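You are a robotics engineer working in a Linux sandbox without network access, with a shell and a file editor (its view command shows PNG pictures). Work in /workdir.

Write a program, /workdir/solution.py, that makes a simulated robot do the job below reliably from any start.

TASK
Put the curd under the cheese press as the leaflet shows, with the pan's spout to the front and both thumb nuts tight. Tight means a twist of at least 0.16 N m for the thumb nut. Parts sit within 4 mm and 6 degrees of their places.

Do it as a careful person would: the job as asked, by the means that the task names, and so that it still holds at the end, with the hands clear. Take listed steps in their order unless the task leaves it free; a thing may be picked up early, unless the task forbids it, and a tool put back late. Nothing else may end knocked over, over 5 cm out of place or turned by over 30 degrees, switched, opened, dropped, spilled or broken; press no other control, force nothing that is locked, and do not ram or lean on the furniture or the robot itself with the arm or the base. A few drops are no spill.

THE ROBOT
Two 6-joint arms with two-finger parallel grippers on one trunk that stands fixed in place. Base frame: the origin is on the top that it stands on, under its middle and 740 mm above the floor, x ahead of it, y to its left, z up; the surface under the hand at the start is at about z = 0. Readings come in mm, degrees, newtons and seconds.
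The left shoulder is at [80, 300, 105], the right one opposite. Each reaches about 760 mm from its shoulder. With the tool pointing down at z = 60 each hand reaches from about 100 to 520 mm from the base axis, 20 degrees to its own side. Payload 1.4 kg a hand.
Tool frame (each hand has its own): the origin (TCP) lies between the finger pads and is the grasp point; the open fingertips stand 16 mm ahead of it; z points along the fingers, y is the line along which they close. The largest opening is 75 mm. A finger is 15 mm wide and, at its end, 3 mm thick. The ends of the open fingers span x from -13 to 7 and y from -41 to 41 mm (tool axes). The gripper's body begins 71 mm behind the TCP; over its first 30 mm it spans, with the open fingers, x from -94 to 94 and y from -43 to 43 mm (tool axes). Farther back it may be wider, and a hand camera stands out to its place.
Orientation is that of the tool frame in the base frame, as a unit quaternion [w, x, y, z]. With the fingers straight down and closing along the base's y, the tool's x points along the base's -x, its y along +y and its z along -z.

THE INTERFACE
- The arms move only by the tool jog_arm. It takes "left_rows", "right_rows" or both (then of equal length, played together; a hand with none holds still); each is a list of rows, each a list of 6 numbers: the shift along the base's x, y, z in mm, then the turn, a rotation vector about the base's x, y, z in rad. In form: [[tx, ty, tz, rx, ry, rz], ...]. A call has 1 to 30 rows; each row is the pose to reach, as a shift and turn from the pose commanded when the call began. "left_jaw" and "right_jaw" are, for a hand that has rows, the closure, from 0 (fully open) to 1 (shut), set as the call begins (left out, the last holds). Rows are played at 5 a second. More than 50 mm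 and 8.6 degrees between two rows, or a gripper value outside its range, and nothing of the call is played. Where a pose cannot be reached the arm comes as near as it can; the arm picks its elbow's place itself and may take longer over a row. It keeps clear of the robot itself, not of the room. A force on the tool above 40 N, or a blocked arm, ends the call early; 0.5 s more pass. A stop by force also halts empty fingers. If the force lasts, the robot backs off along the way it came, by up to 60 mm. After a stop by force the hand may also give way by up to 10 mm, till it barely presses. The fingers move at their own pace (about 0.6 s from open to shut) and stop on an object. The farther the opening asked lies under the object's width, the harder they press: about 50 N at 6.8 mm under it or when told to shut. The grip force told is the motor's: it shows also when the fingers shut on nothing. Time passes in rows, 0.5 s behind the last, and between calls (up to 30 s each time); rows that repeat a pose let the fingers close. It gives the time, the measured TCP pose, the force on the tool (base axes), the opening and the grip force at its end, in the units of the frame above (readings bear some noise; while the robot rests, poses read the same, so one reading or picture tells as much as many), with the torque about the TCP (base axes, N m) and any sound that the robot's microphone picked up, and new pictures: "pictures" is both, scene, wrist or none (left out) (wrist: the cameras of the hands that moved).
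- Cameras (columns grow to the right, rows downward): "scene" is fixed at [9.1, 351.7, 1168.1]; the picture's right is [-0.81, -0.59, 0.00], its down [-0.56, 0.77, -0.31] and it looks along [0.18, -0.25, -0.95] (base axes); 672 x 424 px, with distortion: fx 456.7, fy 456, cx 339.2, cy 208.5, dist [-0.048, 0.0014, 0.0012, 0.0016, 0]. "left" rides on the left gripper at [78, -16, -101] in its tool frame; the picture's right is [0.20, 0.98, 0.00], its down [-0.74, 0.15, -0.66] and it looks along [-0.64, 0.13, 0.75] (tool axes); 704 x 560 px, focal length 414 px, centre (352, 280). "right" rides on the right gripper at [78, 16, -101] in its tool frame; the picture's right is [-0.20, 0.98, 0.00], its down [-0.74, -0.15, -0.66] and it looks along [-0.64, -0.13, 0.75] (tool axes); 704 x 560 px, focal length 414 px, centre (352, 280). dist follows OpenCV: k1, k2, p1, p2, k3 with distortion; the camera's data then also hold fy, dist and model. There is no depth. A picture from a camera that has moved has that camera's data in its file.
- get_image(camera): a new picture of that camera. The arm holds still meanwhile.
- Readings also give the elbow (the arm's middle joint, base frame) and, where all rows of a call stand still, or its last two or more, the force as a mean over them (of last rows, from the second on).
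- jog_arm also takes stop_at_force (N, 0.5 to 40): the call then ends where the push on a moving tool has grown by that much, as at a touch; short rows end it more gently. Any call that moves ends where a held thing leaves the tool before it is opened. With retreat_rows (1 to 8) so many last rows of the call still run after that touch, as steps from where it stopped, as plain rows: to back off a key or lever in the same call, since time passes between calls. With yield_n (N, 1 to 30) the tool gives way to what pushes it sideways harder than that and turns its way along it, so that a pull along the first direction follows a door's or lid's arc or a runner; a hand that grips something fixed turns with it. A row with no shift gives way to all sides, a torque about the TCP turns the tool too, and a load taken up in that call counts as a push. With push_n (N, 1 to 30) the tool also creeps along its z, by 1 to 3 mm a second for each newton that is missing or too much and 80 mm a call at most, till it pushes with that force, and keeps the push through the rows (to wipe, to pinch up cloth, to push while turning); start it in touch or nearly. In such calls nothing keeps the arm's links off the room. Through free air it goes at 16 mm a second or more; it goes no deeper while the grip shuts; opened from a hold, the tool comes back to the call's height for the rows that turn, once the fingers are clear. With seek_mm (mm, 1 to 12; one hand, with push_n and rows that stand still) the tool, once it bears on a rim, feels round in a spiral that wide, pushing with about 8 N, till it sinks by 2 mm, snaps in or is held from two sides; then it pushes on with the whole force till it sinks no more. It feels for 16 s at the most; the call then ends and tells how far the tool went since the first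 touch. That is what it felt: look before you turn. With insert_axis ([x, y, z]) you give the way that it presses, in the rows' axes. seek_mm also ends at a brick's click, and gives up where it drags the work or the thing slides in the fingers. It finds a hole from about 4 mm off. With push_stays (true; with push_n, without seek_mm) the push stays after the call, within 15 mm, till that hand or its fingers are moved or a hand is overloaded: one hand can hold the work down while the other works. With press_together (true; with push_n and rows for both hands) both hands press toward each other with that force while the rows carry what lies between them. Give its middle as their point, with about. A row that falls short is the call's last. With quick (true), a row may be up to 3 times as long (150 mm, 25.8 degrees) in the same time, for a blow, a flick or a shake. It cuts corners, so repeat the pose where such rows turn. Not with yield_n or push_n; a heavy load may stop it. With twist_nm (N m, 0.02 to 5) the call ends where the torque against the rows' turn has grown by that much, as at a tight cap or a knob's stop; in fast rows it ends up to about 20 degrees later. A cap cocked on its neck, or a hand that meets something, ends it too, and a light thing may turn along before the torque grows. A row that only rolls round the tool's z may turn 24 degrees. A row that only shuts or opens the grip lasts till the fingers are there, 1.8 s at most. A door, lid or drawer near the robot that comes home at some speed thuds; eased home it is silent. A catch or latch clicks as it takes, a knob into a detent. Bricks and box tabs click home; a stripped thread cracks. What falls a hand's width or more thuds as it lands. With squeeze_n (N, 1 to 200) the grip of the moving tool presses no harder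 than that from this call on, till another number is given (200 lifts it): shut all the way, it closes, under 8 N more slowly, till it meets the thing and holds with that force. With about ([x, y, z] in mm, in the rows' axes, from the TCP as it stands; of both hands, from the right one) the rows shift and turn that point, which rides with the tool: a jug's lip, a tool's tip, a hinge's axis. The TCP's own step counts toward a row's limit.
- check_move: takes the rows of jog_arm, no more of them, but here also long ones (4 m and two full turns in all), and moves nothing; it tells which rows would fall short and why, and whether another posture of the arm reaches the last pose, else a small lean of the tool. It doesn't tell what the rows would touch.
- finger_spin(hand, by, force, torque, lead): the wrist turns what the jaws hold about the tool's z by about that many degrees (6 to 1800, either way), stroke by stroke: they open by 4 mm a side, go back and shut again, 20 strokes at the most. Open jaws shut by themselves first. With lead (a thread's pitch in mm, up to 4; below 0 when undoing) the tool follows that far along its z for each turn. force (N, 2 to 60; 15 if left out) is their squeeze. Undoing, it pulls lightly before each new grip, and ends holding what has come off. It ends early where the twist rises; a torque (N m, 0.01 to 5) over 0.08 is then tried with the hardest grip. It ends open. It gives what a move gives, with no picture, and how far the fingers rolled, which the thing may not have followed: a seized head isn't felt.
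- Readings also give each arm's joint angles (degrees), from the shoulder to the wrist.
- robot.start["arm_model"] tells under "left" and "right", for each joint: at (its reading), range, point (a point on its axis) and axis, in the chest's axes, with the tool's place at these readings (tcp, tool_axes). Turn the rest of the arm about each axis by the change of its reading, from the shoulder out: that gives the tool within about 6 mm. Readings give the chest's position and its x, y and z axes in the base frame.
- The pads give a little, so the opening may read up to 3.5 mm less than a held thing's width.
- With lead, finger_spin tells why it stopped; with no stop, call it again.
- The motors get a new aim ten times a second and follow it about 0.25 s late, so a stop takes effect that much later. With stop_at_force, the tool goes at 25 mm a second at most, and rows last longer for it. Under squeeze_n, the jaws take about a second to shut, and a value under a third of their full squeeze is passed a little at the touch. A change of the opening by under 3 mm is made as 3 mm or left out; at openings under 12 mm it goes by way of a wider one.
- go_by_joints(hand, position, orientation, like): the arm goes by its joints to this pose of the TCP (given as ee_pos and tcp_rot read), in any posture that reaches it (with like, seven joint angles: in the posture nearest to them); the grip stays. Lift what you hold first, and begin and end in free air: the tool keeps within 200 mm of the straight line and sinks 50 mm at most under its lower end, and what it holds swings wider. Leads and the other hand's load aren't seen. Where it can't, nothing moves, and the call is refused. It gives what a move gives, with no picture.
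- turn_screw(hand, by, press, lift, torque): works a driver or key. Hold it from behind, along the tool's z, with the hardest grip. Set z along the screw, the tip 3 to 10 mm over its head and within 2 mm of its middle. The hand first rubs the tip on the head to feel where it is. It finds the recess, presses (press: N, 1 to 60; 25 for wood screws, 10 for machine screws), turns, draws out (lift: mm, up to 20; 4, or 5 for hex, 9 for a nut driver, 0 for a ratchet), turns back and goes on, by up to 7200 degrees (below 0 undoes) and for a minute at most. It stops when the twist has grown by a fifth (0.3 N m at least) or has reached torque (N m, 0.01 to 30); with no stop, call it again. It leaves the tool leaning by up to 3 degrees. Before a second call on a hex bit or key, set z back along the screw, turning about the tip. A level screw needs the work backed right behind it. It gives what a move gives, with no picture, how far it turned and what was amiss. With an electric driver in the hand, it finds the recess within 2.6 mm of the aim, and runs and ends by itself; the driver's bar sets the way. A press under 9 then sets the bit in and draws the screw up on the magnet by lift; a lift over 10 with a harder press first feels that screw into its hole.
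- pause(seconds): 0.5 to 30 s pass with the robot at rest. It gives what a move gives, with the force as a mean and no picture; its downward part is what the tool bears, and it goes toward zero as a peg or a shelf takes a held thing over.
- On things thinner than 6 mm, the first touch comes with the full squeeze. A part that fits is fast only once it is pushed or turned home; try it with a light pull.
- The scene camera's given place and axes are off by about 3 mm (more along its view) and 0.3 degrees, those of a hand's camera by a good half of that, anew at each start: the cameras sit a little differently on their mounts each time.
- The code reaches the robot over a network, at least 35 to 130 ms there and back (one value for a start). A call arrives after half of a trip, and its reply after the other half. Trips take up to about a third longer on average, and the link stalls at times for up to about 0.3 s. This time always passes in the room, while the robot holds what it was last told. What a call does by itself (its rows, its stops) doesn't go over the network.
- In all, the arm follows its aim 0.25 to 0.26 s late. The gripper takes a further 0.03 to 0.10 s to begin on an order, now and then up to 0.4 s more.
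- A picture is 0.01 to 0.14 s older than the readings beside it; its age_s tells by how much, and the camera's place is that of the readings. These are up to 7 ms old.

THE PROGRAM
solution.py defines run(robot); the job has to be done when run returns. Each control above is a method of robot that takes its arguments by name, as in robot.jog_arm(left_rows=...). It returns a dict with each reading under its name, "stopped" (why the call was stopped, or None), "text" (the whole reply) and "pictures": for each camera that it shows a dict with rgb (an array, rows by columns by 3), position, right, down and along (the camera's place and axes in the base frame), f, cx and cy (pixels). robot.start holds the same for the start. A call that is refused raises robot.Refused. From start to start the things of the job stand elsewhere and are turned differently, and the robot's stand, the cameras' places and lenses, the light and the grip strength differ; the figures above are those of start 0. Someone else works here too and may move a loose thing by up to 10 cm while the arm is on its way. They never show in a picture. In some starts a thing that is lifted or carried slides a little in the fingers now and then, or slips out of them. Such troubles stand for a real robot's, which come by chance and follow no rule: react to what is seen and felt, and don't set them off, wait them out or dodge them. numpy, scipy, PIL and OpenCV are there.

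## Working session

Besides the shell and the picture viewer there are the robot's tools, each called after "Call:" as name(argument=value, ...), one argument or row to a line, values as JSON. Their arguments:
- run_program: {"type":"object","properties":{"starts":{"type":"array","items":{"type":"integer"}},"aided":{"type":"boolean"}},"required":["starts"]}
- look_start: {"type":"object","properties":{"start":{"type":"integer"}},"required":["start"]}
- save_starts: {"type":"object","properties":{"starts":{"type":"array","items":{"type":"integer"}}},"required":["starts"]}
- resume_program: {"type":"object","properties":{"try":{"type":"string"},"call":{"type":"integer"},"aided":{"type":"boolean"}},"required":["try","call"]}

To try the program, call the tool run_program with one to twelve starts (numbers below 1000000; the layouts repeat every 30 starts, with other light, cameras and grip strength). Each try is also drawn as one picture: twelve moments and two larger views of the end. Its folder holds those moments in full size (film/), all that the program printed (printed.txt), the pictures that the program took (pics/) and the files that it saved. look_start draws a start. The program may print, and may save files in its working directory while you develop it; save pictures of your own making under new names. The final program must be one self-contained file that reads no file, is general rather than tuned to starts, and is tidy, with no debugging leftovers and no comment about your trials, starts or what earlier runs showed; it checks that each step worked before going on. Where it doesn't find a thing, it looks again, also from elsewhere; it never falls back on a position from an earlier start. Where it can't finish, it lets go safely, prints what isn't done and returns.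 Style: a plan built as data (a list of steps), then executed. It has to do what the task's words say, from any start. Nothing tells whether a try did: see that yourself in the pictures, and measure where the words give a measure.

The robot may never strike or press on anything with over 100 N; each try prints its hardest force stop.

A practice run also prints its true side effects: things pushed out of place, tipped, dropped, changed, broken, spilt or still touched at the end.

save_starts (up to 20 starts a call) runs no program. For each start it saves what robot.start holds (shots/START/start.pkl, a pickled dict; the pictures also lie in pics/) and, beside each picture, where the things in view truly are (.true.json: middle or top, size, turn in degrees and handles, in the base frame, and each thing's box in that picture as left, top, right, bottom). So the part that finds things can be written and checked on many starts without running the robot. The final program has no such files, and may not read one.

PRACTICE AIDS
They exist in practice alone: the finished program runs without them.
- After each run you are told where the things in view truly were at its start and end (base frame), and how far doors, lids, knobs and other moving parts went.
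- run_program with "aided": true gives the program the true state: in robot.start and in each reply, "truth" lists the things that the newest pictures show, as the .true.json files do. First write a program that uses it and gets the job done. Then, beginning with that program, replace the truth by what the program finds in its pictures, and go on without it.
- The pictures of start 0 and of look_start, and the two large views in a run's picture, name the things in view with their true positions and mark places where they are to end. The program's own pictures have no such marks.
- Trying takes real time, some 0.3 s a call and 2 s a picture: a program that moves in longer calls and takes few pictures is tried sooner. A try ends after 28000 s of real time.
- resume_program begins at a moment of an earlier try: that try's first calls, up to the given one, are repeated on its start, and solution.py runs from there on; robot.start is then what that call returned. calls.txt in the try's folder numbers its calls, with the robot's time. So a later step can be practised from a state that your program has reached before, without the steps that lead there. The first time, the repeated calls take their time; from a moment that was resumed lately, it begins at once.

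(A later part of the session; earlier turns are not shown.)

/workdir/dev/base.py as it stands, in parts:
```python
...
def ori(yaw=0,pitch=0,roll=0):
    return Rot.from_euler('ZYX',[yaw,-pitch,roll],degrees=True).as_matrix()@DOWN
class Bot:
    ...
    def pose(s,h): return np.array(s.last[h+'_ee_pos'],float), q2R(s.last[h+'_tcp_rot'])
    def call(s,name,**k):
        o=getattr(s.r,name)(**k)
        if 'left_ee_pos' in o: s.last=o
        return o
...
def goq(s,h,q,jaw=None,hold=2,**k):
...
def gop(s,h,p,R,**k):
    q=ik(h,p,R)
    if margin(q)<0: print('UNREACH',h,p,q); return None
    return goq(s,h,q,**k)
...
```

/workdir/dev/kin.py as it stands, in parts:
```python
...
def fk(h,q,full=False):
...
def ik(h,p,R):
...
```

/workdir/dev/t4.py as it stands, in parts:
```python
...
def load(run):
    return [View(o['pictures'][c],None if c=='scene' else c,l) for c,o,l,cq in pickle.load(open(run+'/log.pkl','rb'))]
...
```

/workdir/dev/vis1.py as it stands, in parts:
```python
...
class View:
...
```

View /workdir/dev/v.png

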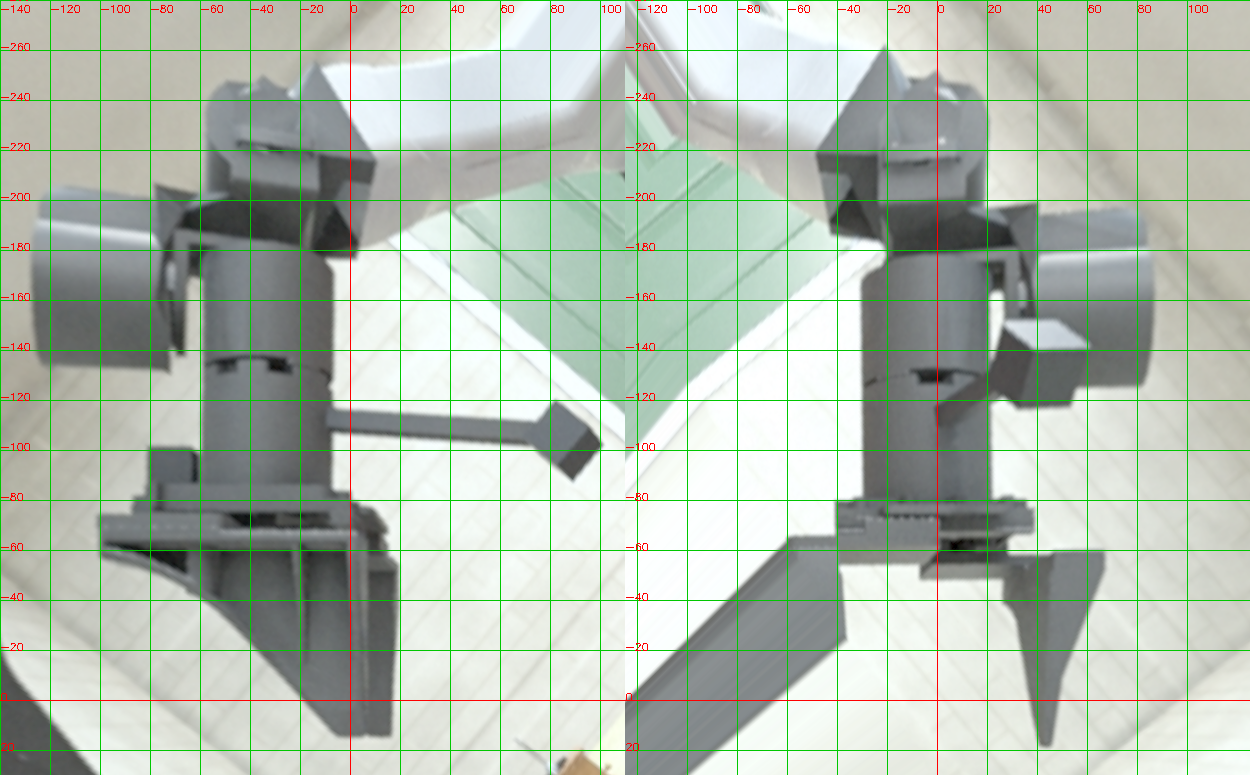

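View /workdir/dev/v2.png

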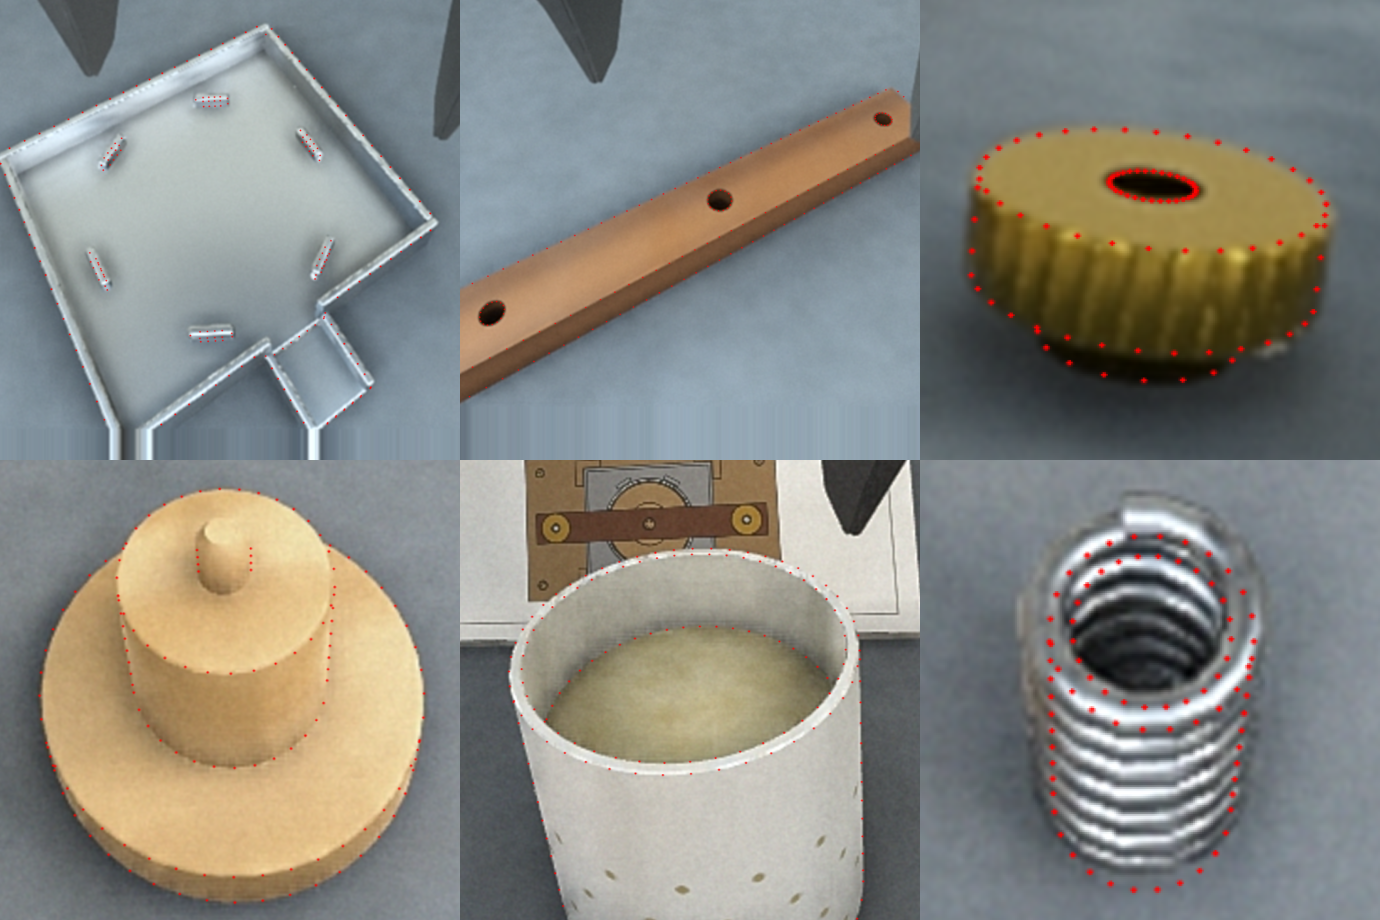

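```bash
cd /workdir; cat dev/kin.py dev/base.py > solution.py; cat >> solution.py <<'E'
def run(robot):
    import time
    np.set_printoptions(precision=2)
    b=Bot(robot); h='left'
    b.goq('left',[0,0,70,70,90,0],jaw=1)
    b.gop(h,[280,130,240],ori(-45,25))
    def step(dq,n=1):
        p0,R0=fk(h,b.cq[h]); b.cq[h]=b.cq[h]+dq; p,R=fk(h,b.cq[h])
        o=b.call('jog_arm',left_rows=[list(np.r_[p-p0,Rot.from_matrix(R@R0.T).as_rotvec()])]*n)
        p1,R1=b.pose(h); q=ik(h,p1,R1)
        return q,p1,o
    q0=b.cq[h].copy(); t=time.time()
    for d in [0]*2+[.15]*10+[-.15]*14+[0.5,0,0,-0.5,0,0,1,0,-1,0]:
        q,p1,o=step(np.ones(6)*d); print(round(o['time'],1),round((b.cq[h]-q0)[0],2),q-q0,o['left_ft_force'],o['left_wrist_torque'])
    print(time.time()-t)
    b.gop(h,[300,260,200],ori(0,20)); b.gop(h,[250,250,100],ori(-10,0))
    b.gop(h,[200,220,30],ori(-20,0))
    for k in range(14):
        o=b.call('jog_arm',left_rows=[[0,0,-2 if k<13 else 26,0,0,0]]*2); print(30-2*k-2,o['left_ee_pos'],o['left_ft_force'],o['stopped'])
    o=b.call('jog_arm',left_rows=[[0,0,-10*i,0,0,0] for i in (1,2,3)],stop_at_force=3); print(o['text'])
    for k in range(3):
        o=b.call('jog_arm',left_rows=[[0,0,0,0,0,0]]*2); print(o['left_ee_pos'],o['left_ft_force'],o['stopped'])
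    o=b.call('jog_arm',left_rows=[[0,0,20,0,0,0]]*2); print(o['left_ee_pos'],o['left_ft_force'],o['stopped'])
E
```

```text
(no output)
```

Call:
run_program(
  starts=[0],
)

```text
start 0: the program ran to its end; ended at 59 s after 60 calls; force stops 0; side effects: none; picture: runs/008_start0/film.png
truly, at the start (base frame, mm): whey pan middle [357.0, 241.0, 10.0], turned -58.0 degrees; curd mould middle [451.0, -131.0, 41.0], turned -114.0 degrees; wooden follower middle [467.0, -289.0, 32.0], turned 40.0 degrees; cross bar middle [406.0, 459.0, 10.0], turned 156.0 degrees; coil spring middle [155.0, -105.0, 15.0], turned -171.0 degrees; coil spring middle [262.0, -212.0, 15.0], turned -6.0 degrees; thumb nut middle [213.0, 364.0, 7.0], turned 73.0 degrees; thumb nut middle [338.0, 365.0, 7.0], turned 90.0 degrees; leaflet middle [642.0, 8.0, 133.0], turned -87.0 degrees
truly, at the end (base frame, mm): whey pan middle [357.0, 241.0, 10.0], turned -58.0 degrees; curd mould middle [451.0, -131.0, 41.0], turned -114.0 degrees; wooden follower middle [467.0, -289.0, 32.0], turned 40.0 degrees; cross bar middle [406.0, 459.0, 10.0], turned 156.0 degrees; coil spring middle [155.0, -105.0, 15.0], turned -171.0 degrees; coil spring middle [262.0, -212.0, 15.0], turned -6.0 degrees; thumb nut middle [213.0, 364.0, 7.0], turned 73.0 degrees; thumb nut middle [338.0, 365.0, 7.0], turned 90.0 degrees; leaflet middle [642.0, 8.0, 133.0], turned -87.0 degrees
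5  0.37  0.22  0.46  0.15] [0.2, 0.7, 0.1] [-0.01, -0.03, -0.02]
32.3 0.4 [ 0.53 -0.02  0.34  0.22  0.47  0.15] [-0.3, -0.3, 0.0] [-0.02, -0.01, 0.0]
33.1 -0.6 [-0.5  -0.49 -0.01 -0.54 -0.55 -0.37] [-0.9, -0.3, -0.8] [0.02, 0.01, 0.03]
34.0 -0.6 [-0.57 -0.48 -0.02 -0.54 -0.58 -0.42] [-0.2, 0.4, 0.1] [0.02, 0.06, -0.01]
15.64881181716919
left goq [300. 260. 200.] err [-0.8  0.2  0.3] dir [-1. -1.  1. -1.  1.  1.] qerr [0.1, -0.51, 0.38, -0.25, 0.27, 0.39] F [-1.0, -1.4, 1.2] None
left goq [250. 250. 100.] err [ 0.2 -0.  -0.9] dir [ 1.  1.  1. -1. -1. -1.] qerr [0.02, -0.16, 0.3, -0.39, -0.08, -0.46] F [0.1, -0.5, 0.7] None
left goq [200. 220.  30.] err [ 0.7  0.7 -0.5] dir [ 1. -1.  1. -1.  0.  1.] qerr [-0.16, -0.35, 0.32, -0.4, 0.14, -0.12] F [0.8, 0.6, 1.3] None
28 [199.3, 219.5, 29.1] [-0.4, -0.1, -0.7] None
26 [199.8, 219.2, 27.3] [0.1, 0.3, 0.9] None
24 [200.1, 219.3, 25.0] [0.2, -0.4, -0.1] None
22 [199.8, 219.7, 22.8] [0.0, 0.4, 0.2] None
20 [199.0, 220.1, 21.0] [-0.1, -0.4, 0.6] None
18 [200.1, 219.3, 19.5] [0.7, 0.0, 0.4] None
16 [199.4, 219.2, 16.8] [-0.2, 0.4, -0.3] None
14 [199.6, 219.4, 16.1] [-0.2, -0.1, 2.2] None
12 [199.7, 219.5, 16.0] [0.7, -0.8, 5.2] None
10 [199.7, 219.5, 16.0] [0.3, -0.4, 7.2] None
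8 [199.7, 219.5, 15.9] [0.6, 0.1, 9.9] None
6 [199.7, 219.4, 15.8] [1.4, -0.2, 12.2] None
4 [199.8, 219.6, 15.8] [-0.2, 0.0, 13.2] None
2 [197.1, 220.9, 28.4] [-0.2, -0.1, -0.5] None
time: 55.0
left_ee_pos: [198.2, 219.8, 16.7]
left_tcp_rot: [-0.005, 0.173, 0.985, 0.0]
left_ft_force: [-0.3, 0.1, 0.6]
left_wrist_torque: [-0.01, 0.01, 0.0]
left_opening: 0.0
left_grip_force: 37.9
left_joint angles: [27.7, -9.1, 0.0, 138.5, 51.1, 89.8, 7.8]
left_elbow: [41.0, 310.0, 366.0]
right_ee_pos: [396.6, -296.2, 118.9]
right_tcp_rot: [-0.019, -0.002, 1.0, 0.003]
right_ft_force: [0.2, 0.4, -0.2]
right_wrist_torque: [0.01, 0.01, 0.05]
right_opening: 75.0
right_grip_force: 0.0
right_joint angles: [0.4, 26.5, 0.0, 73.6, 82.1, 89.6, 0.2]
right_elbow: [197.8, -298.9, 340.8]
left joints allow a turn about the tool's z of: [0.0, -120.0]
chest position: [-0.0, -0.2, 105.2]
chest axes: [[1.0, 0.0, 0.0], [0.0, 1.0, 0.0], [0.0, 0.0, 1.0]]
stopped in row 3 (left hand): the force on the tool changed by as much as was asked; the commanded pose now lies on the row's line, as far along as the tool got
[198.2, 219.8, 16.6] [0.2, -0.6, 1.4] None
[198.2, 219.8, 16.6] [-0.3, 0.2, -0.3] None
[198.2, 219.8, 16.6] [0.1, -0.3, -0.3] None
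[199.1, 219.9, 34.5] [0.1, 0.0, -1.1] None
```

```bash
cd /workdir; cat runs/008_start0/printed.txt | cut -c1-170 | grep -v "^right_\|^chest"
```

```text
left goq [410.4  300.   296.82] err [ 2.8  -1.4   3.52] dir [-1. -1. -1. -1.  1. -1.] qerr [0.43, 0.3, -0.84, -0.2, 0.45, 0.15] F [-0.3, -0.2, -0.3] None
left goq [280. 130. 240.] err [-0.4  1.7 -0.5] dir [ 1. -1.  1.  1. -1. -1.] qerr [-0.29, -0.44, 0.54, -0.2, -0.25, -0.56] F [-0.1, -0.3, 0.5] None
5.4 0.0 [ 0.28  0.46 -0.56  0.2   0.25  0.55] [0.6, -0.3, 0.1] [0.02, 0.0, 0.02]
6.2 0.0 [ 0.28  0.46 -0.56  0.2   0.25  0.55] [0.4, 0.6, 0.7] [-0.03, -0.01, 0.05]
7.0 0.15 [ 0.35  0.23 -0.04  0.05  0.35  0.59] [1.0, -0.7, 1.2] [0.02, 0.0, 0.0]
7.8 0.3 [ 0.51  0.34 -0.01  0.2   0.59  0.74] [0.2, 0.4, 0.5] [-0.01, -0.02, -0.02]
8.6 0.45 [0.78 0.34 0.44 0.24 0.62 0.66] [0.1, 1.4, -1.3] [-0.01, 0.01, -0.04]
9.5 0.6 [0.5  0.28 0.8  0.19 0.61 0.64] [-1.4, 0.6, -0.9] [-0.05, -0.04, 0.0]
10.3 0.75 [0.89 0.45 0.81 0.36 0.74 0.78] [0.8, 1.2, 1.4] [0.0, 0.03, -0.06]
11.4 0.9 [0.96 0.69 0.92 0.68 0.98 0.98] [-0.3, 0.3, -1.2] [0.0, -0.06, -0.01]
12.2 1.05 [1.16 1.03 0.91 0.98 1.11 1.08] [-0.4, -0.1, 0.3] [-0.02, 0.03, 0.01]
13.0 1.2 [1.31 1.   1.19 1.05 1.05 1.13] [-0.3, 0.5, -0.5] [0.03, -0.02, -0.02]
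13.8 1.35 [1.47 1.15 1.29 1.34 1.36 1.52] [-1.5, 0.2, -0.8] [-0.04, 0.01, 0.03]
14.6 1.5 [1.6  1.49 1.26 1.64 1.45 1.52] [0.4, -0.3, 0.3] [0.02, 0.04, 0.0]
15.4 1.35 [1.39 1.5  1.24 1.64 1.3  1.49] [-0.5, -1.0, -0.4] [0.0, 0.06, 0.0]
16.2 1.2 [1.29 1.44 1.29 1.54 1.31 1.49] [-0.3, -0.1, -0.7] [0.04, 0.0, 0.04]
17.0 1.05 [1.25 1.25 1.24 1.37 1.16 1.44] [-1.4, 1.0, -0.8] [-0.03, 0.02, -0.04]
17.8 0.9 [1.   0.95 1.31 1.07 0.84 1.11] [0.3, -0.6, 0.6] [0.01, -0.01, 0.03]
18.6 0.75 [0.88 1.04 0.85 1.08 0.77 0.97] [1.4, -0.8, -0.1] [0.04, 0.0, -0.02]
19.4 0.6 [0.62 0.7  0.93 0.73 0.58 0.62] [0.0, -1.1, 0.8] [0.02, 0.03, 0.04]
20.2 0.45 [0.34 0.76 0.58 0.87 0.44 0.58] [-0.3, -1.6, 0.1] [0.0, -0.01, -0.02]
21.1 0.3 [0.42 0.49 0.38 0.53 0.56 0.61] [-0.5, 0.0, 0.1] [0.0, 0.03, -0.05]
21.9 0.15 [0.18 0.41 0.34 0.25 0.14 0.06] [0.8, -0.7, 1.3] [-0.02, -0.02, -0.01]
22.7 0.0 [ 0.03  0.25  0.16  0.29 -0.07  0.03] [0.8, -0.5, 0.4] [0.02, -0.01, 0.03]
23.5 -0.15 [ 0.03 -0.13  0.18  0.09  0.06 -0.03] [0.0, -0.4, -0.2] [-0.02, -0.02, 0.0]
24.3 -0.3 [-0.21 -0.03 -0.23  0.12 -0.17 -0.1 ] [-0.1, 0.1, -1.4] [-0.04, -0.05, 0.04]
25.1 -0.45 [-0.42 -0.24 -0.4  -0.14 -0.46 -0.27] [-0.6, 0.4, -1.6] [0.0, -0.02, 0.04]
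25.9 -0.6 [-0.4  -0.49 -0.45 -0.35 -0.41 -0.07] [0.4, -0.7, -0.4] [-0.01, 0.02, 0.01]
26.7 -0.1 [-0.25 -0.29 -0.23 -0.12 -0.17 -0.06] [-0.8, -0.4, 1.0] [0.02, -0.01, -0.01]
27.5 -0.1 [-0.23 -0.28 -0.24 -0.12 -0.16 -0.04] [0.9, 0.5, -0.4] [-0.03, -0.01, 0.01]
28.3 -0.1 [-0.21 -0.3  -0.19 -0.14 -0.16 -0.03] [-0.6, 0.3, 0.7] [-0.01, -0.01, -0.01]
29.1 -0.6 [-0.57 -0.32 -0.58 -0.26 -0.53 -0.32] [-0.3, 0.7, -0.2] [-0.02, -0.02, 0.03]
29.9 -0.6 [-0.57 -0.32 -0.58 -0.26 -0.53 -0.32] [-0.2, -0.1, -0.8] [-0.01, 0.01, 0.01]
30.7 -0.6 [-0.57 -0.3  -0.62 -0.24 -0.53 -0.32] [0.2, 0.2, -0.7] [-0.01, 0.03, 0.01]
31.5 0.4 [ 0.53 -0.05  0.37  0.22  0.46  0.15] [0.2, 0.7, 0.1] [-0.01, -0.03, -0.02]
32.3 0.4 [ 0.53 -0.02  0.34  0.22  0.47  0.15] [-0.3, -0.3, 0.0] [-0.02, -0.01, 0.0]
33.1 -0.6 [-0.5  -0.49 -0.01 -0.54 -0.55 -0.37] [-0.9, -0.3, -0.8] [0.02, 0.01, 0.03]
34.0 -0.6 [-0.57 -0.48 -0.02 -0.54 -0.58 -0.42] [-0.2, 0.4, 0.1] [0.02, 0.06, -0.01]
15.64881181716919
left goq [300. 260. 200.] err [-0.8  0.2  0.3] dir [-1. -1.  1. -1.  1.  1.] qerr [0.1, -0.51, 0.38, -0.25, 0.27, 0.39] F [-1.0, -1.4, 1.2] None
left goq [250. 250. 100.] err [ 0.2 -0.  -0.9] dir [ 1.  1.  1. -1. -1. -1.] qerr [0.02, -0.16, 0.3, -0.39, -0.08, -0.46] F [0.1, -0.5, 0.7] None
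left goq [200. 220.  30.] err [ 0.7  0.7 -0.5] dir [ 1. -1.  1. -1.  0.  1.] qerr [-0.16, -0.35, 0.32, -0.4, 0.14, -0.12] F [0.8, 0.6, 1.3] None
28 [199.3, 219.5, 29.1] [-0.4, -0.1, -0.7] None
26 [199.8, 219.2, 27.3] [0.1, 0.3, 0.9] None
24 [200.1, 219.3, 25.0] [0.2, -0.4, -0.1] None
22 [199.8, 219.7, 22.8] [0.0, 0.4, 0.2] None
20 [199.0, 220.1, 21.0] [-0.1, -0.4, 0.6] None
18 [200.1, 219.3, 19.5] [0.7, 0.0, 0.4] None
16 [199.4, 219.2, 16.8] [-0.2, 0.4, -0.3] None
14 [199.6, 219.4, 16.1] [-0.2, -0.1, 2.2] None
12 [199.7, 219.5, 16.0] [0.7, -0.8, 5.2] None
10 [199.7, 219.5, 16.0] [0.3, -0.4, 7.2] None
8 [199.7, 219.5, 15.9] [0.6, 0.1, 9.9] None
6 [199.7, 219.4, 15.8] [1.4, -0.2, 12.2] None
4 [199.8, 219.6, 15.8] [-0.2, 0.0, 13.2] None
2 [197.1, 220.9, 28.4] [-0.2, -0.1, -0.5] None
time: 55.0
left_ee_pos: [198.2, 219.8, 16.7]
left_tcp_rot: [-0.005, 0.173, 0.985, 0.0]
left_ft_force: [-0.3, 0.1, 0.6]
left_wrist_torque: [-0.01, 0.01, 0.0]
left_opening: 0.0
left_grip_force: 37.9
left_joint angles: [27.7, -9.1, 0.0, 138.5, 51.1, 89.8, 7.8]
left_elbow: [41.0, 310.0, 366.0]
left joints allow a turn about the tool's z of: [0.0, -120.0]
stopped in row 3 (left hand): the force on the tool changed by as much as was asked; the commanded pose now lies on the row's line, as far along as the tool got
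[198.2, 219.8, 16.6] [0.2, -0.6, 1.4] None
[198.2, 219.8, 16.6] [-0.3, 0.2, -0.3] None
[198.2, 219.8, 16.6] [0.1, -0.3, -0.3] None
[199.1, 219.9, 34.5] [0.1, 0.0, -1.1] None
```

```bash
cd /workdir; cat > dev/t8.py <<'E'
import pickle,sys; sys.path.insert(0,'dev')
from vis1 import *
np.set_printoptions(precision=2,suppress=True,linewidth=200)
rows=[];M={'left':[],'right':[]}
for s in range(30):
    d=pickle.load(open(f'shots/{s}/start.pkl','rb')); r=[]
    for h in ('left','right'):
        v=View(d['pictures'][h],h,d); M[h].append(np.r_[v.mount[:3,3],np.degrees(Rot.from_matrix(v.mount[:3,:3]).as_rotvec()),v.f[0]])
        im=v.rgb if h=='left' else v.rgb[:,::-1]
        if s<12: r+= [im[180:220,213:253],im[222:262,445:485]]
    if s<12: rows.append(np.vstack(r))
    if s<6: print(M['left'][-1],M['right'][-1],v.rgb.shape,d['left_ee_pos'],d['right_ee_pos'])
for h in M: print(np.mean(M[h],0),np.std(M[h],0))
im=cv2.resize(np.hstack(rows),None,fx=3,fy=3,interpolation=cv2.INTER_NEAREST)[...,::-1].copy()
im[60::120,::4]=(0,0,255); im[::4,60::120]=(0,0,255)
cv2.imwrite('dev/v.png',im)
E
python3 dev/t8.py
```

```text
[  76.66  -15.81 -101.28  -34.46  -27.88   74.67  413.5 ] [  77.58   15.67 -101.33  -29.61  -36.13   96.84  413.5 ] (560, 704, 3) [397.0, 296.7, 110.5] [396.6, -296.3, 118.9]
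[  76.55  -15.21 -101.45  -34.39  -27.93   74.77  413.5 ] [  77.53   16.26 -101.16  -29.44  -36.28   96.83  413.5 ] (560, 704, 3) [397.4, 296.2, 110.4] [396.8, -297.4, 118.9]
[  78.16  -15.31 -101.39  -34.19  -27.96   74.65  413.5 ] [  77.76   16.16 -101.1   -29.41  -36.26   96.8   413.5 ] (560, 704, 3) [397.0, 296.5, 109.7] [397.4, -296.9, 118.1]
[  77.45  -17.11 -101.27  -34.34  -27.96   74.74  413.5 ] [  77.49   15.91 -101.11  -29.58  -36.31   96.87  413.5 ] (560, 704, 3) [397.2, 296.8, 110.3] [397.5, -296.6, 117.9]
[  77.45  -17.01 -101.47  -34.27  -28.01   74.73  413.5 ] [  77.76   15.99 -101.23  -29.38  -36.33   96.88  413.5 ] (560, 704, 3) [398.5, 296.4, 111.4] [398.5, -297.1, 126.4]
[  76.25  -16.21 -101.63  -34.27  -27.95   74.8   413.5 ] [  77.72   16.2  -101.21  -29.36  -36.3    97.    413.5 ] (560, 704, 3) [397.7, 296.5, 109.4] [397.3, -296.2, 117.9]
[  77.76  -16.09 -101.41  -34.36  -27.95   74.7   413.5 ] [0.82 0.63 0.17 0.08 0.07 0.06 0.  ]
[  77.67   16.13 -101.22  -29.46  -36.24   96.82  413.5 ] [0.15 0.24 0.17 0.08 0.07 0.05 0.  ]
```

View /workdir/dev/v.png

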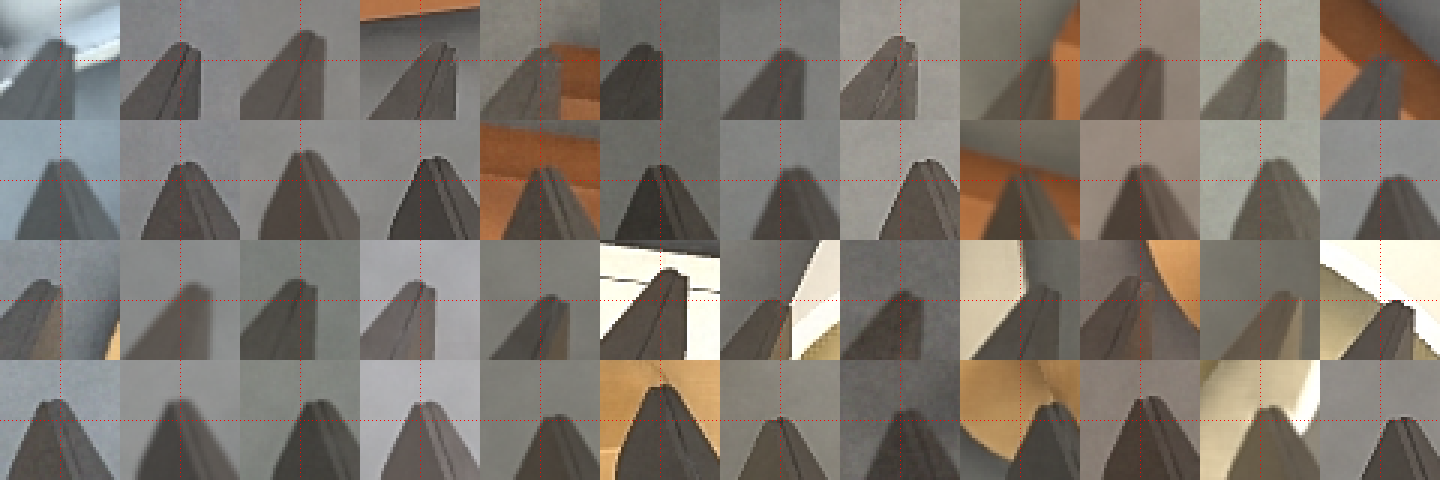

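```bash
cd /workdir; cat > dev/t9.py <<'E'
import pickle,sys; sys.path.insert(0,'dev')
from t4 import *
V=load('runs/006_start0')
for h in ('left','right'):
    A=np.array([np.r_[v.mount[:3,3],np.degrees(Rot.from_matrix(v.mount[:3,:3]).as_rotvec())] for v in V if v.hand==h]); print(A.mean(0),A.std(0)); print(A[:6])
M=[]
for s in range(30):
    d=pickle.load(open(f'shots/{s}/start.pkl','rb'))
    for h in ('left','right'):
        m=View(d['pictures'][h],h,d).mount.copy()
        if h=='right': m=np.diag([1,-1,1,1.])@m@np.diag([-1,1,1,1.])
        M.append(m)
np.set_printoptions(precision=4); print(np.mean(M[0::2],0),np.mean(M[1::2],0))
E
python3 dev/t9.py
```

```text
[  77.9   -15.71 -101.27  -34.3   -27.93   74.68] [0.84 0.92 0.24 0.08 0.06 0.05]
[[  78.9   -15.67 -101.13  -34.32  -27.94   74.62]
 [  78.58  -15.37 -100.97  -34.27  -27.98   74.71]
 [  78.23  -15.1  -101.14  -34.26  -27.96   74.74]
 [  78.46  -15.25 -101.34  -34.28  -27.91   74.72]
 [  78.72  -14.86 -101.28  -34.21  -28.04   74.59]
 [  78.94  -15.51 -100.96  -34.19  -28.02   74.63]]
[  77.81   16.08 -101.19  -29.5   -36.28   96.82] [0.19 0.2  0.14 0.07 0.08 0.04]
[[  77.61   16.12 -101.27  -29.35  -36.22   96.81]
 [  77.94   16.08 -101.17  -29.43  -36.33   96.84]
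 [  77.45   16.16 -101.33  -29.54  -36.19   96.76]
 [  77.71   16.22 -101.47  -29.44  -36.33   96.8 ]
 [  77.6    15.8  -101.09  -29.66  -36.29   96.81]
 [  77.94   16.42 -101.22  -29.46  -36.33   96.84]]
[[   0.2029   -0.7385   -0.6429   77.7635]
 [   0.9792    0.153     0.1334  -16.0851]
 [  -0.0002   -0.6566    0.7542 -101.4056]
 [   0.        0.        0.        1.    ]] [[   0.203    -0.7389   -0.6425   77.6672]
 [   0.9792    0.1528    0.1335  -16.133 ]
 [  -0.0005   -0.6563    0.7545 -101.2242]
 [   0.        0.        0.        1.    ]]
```

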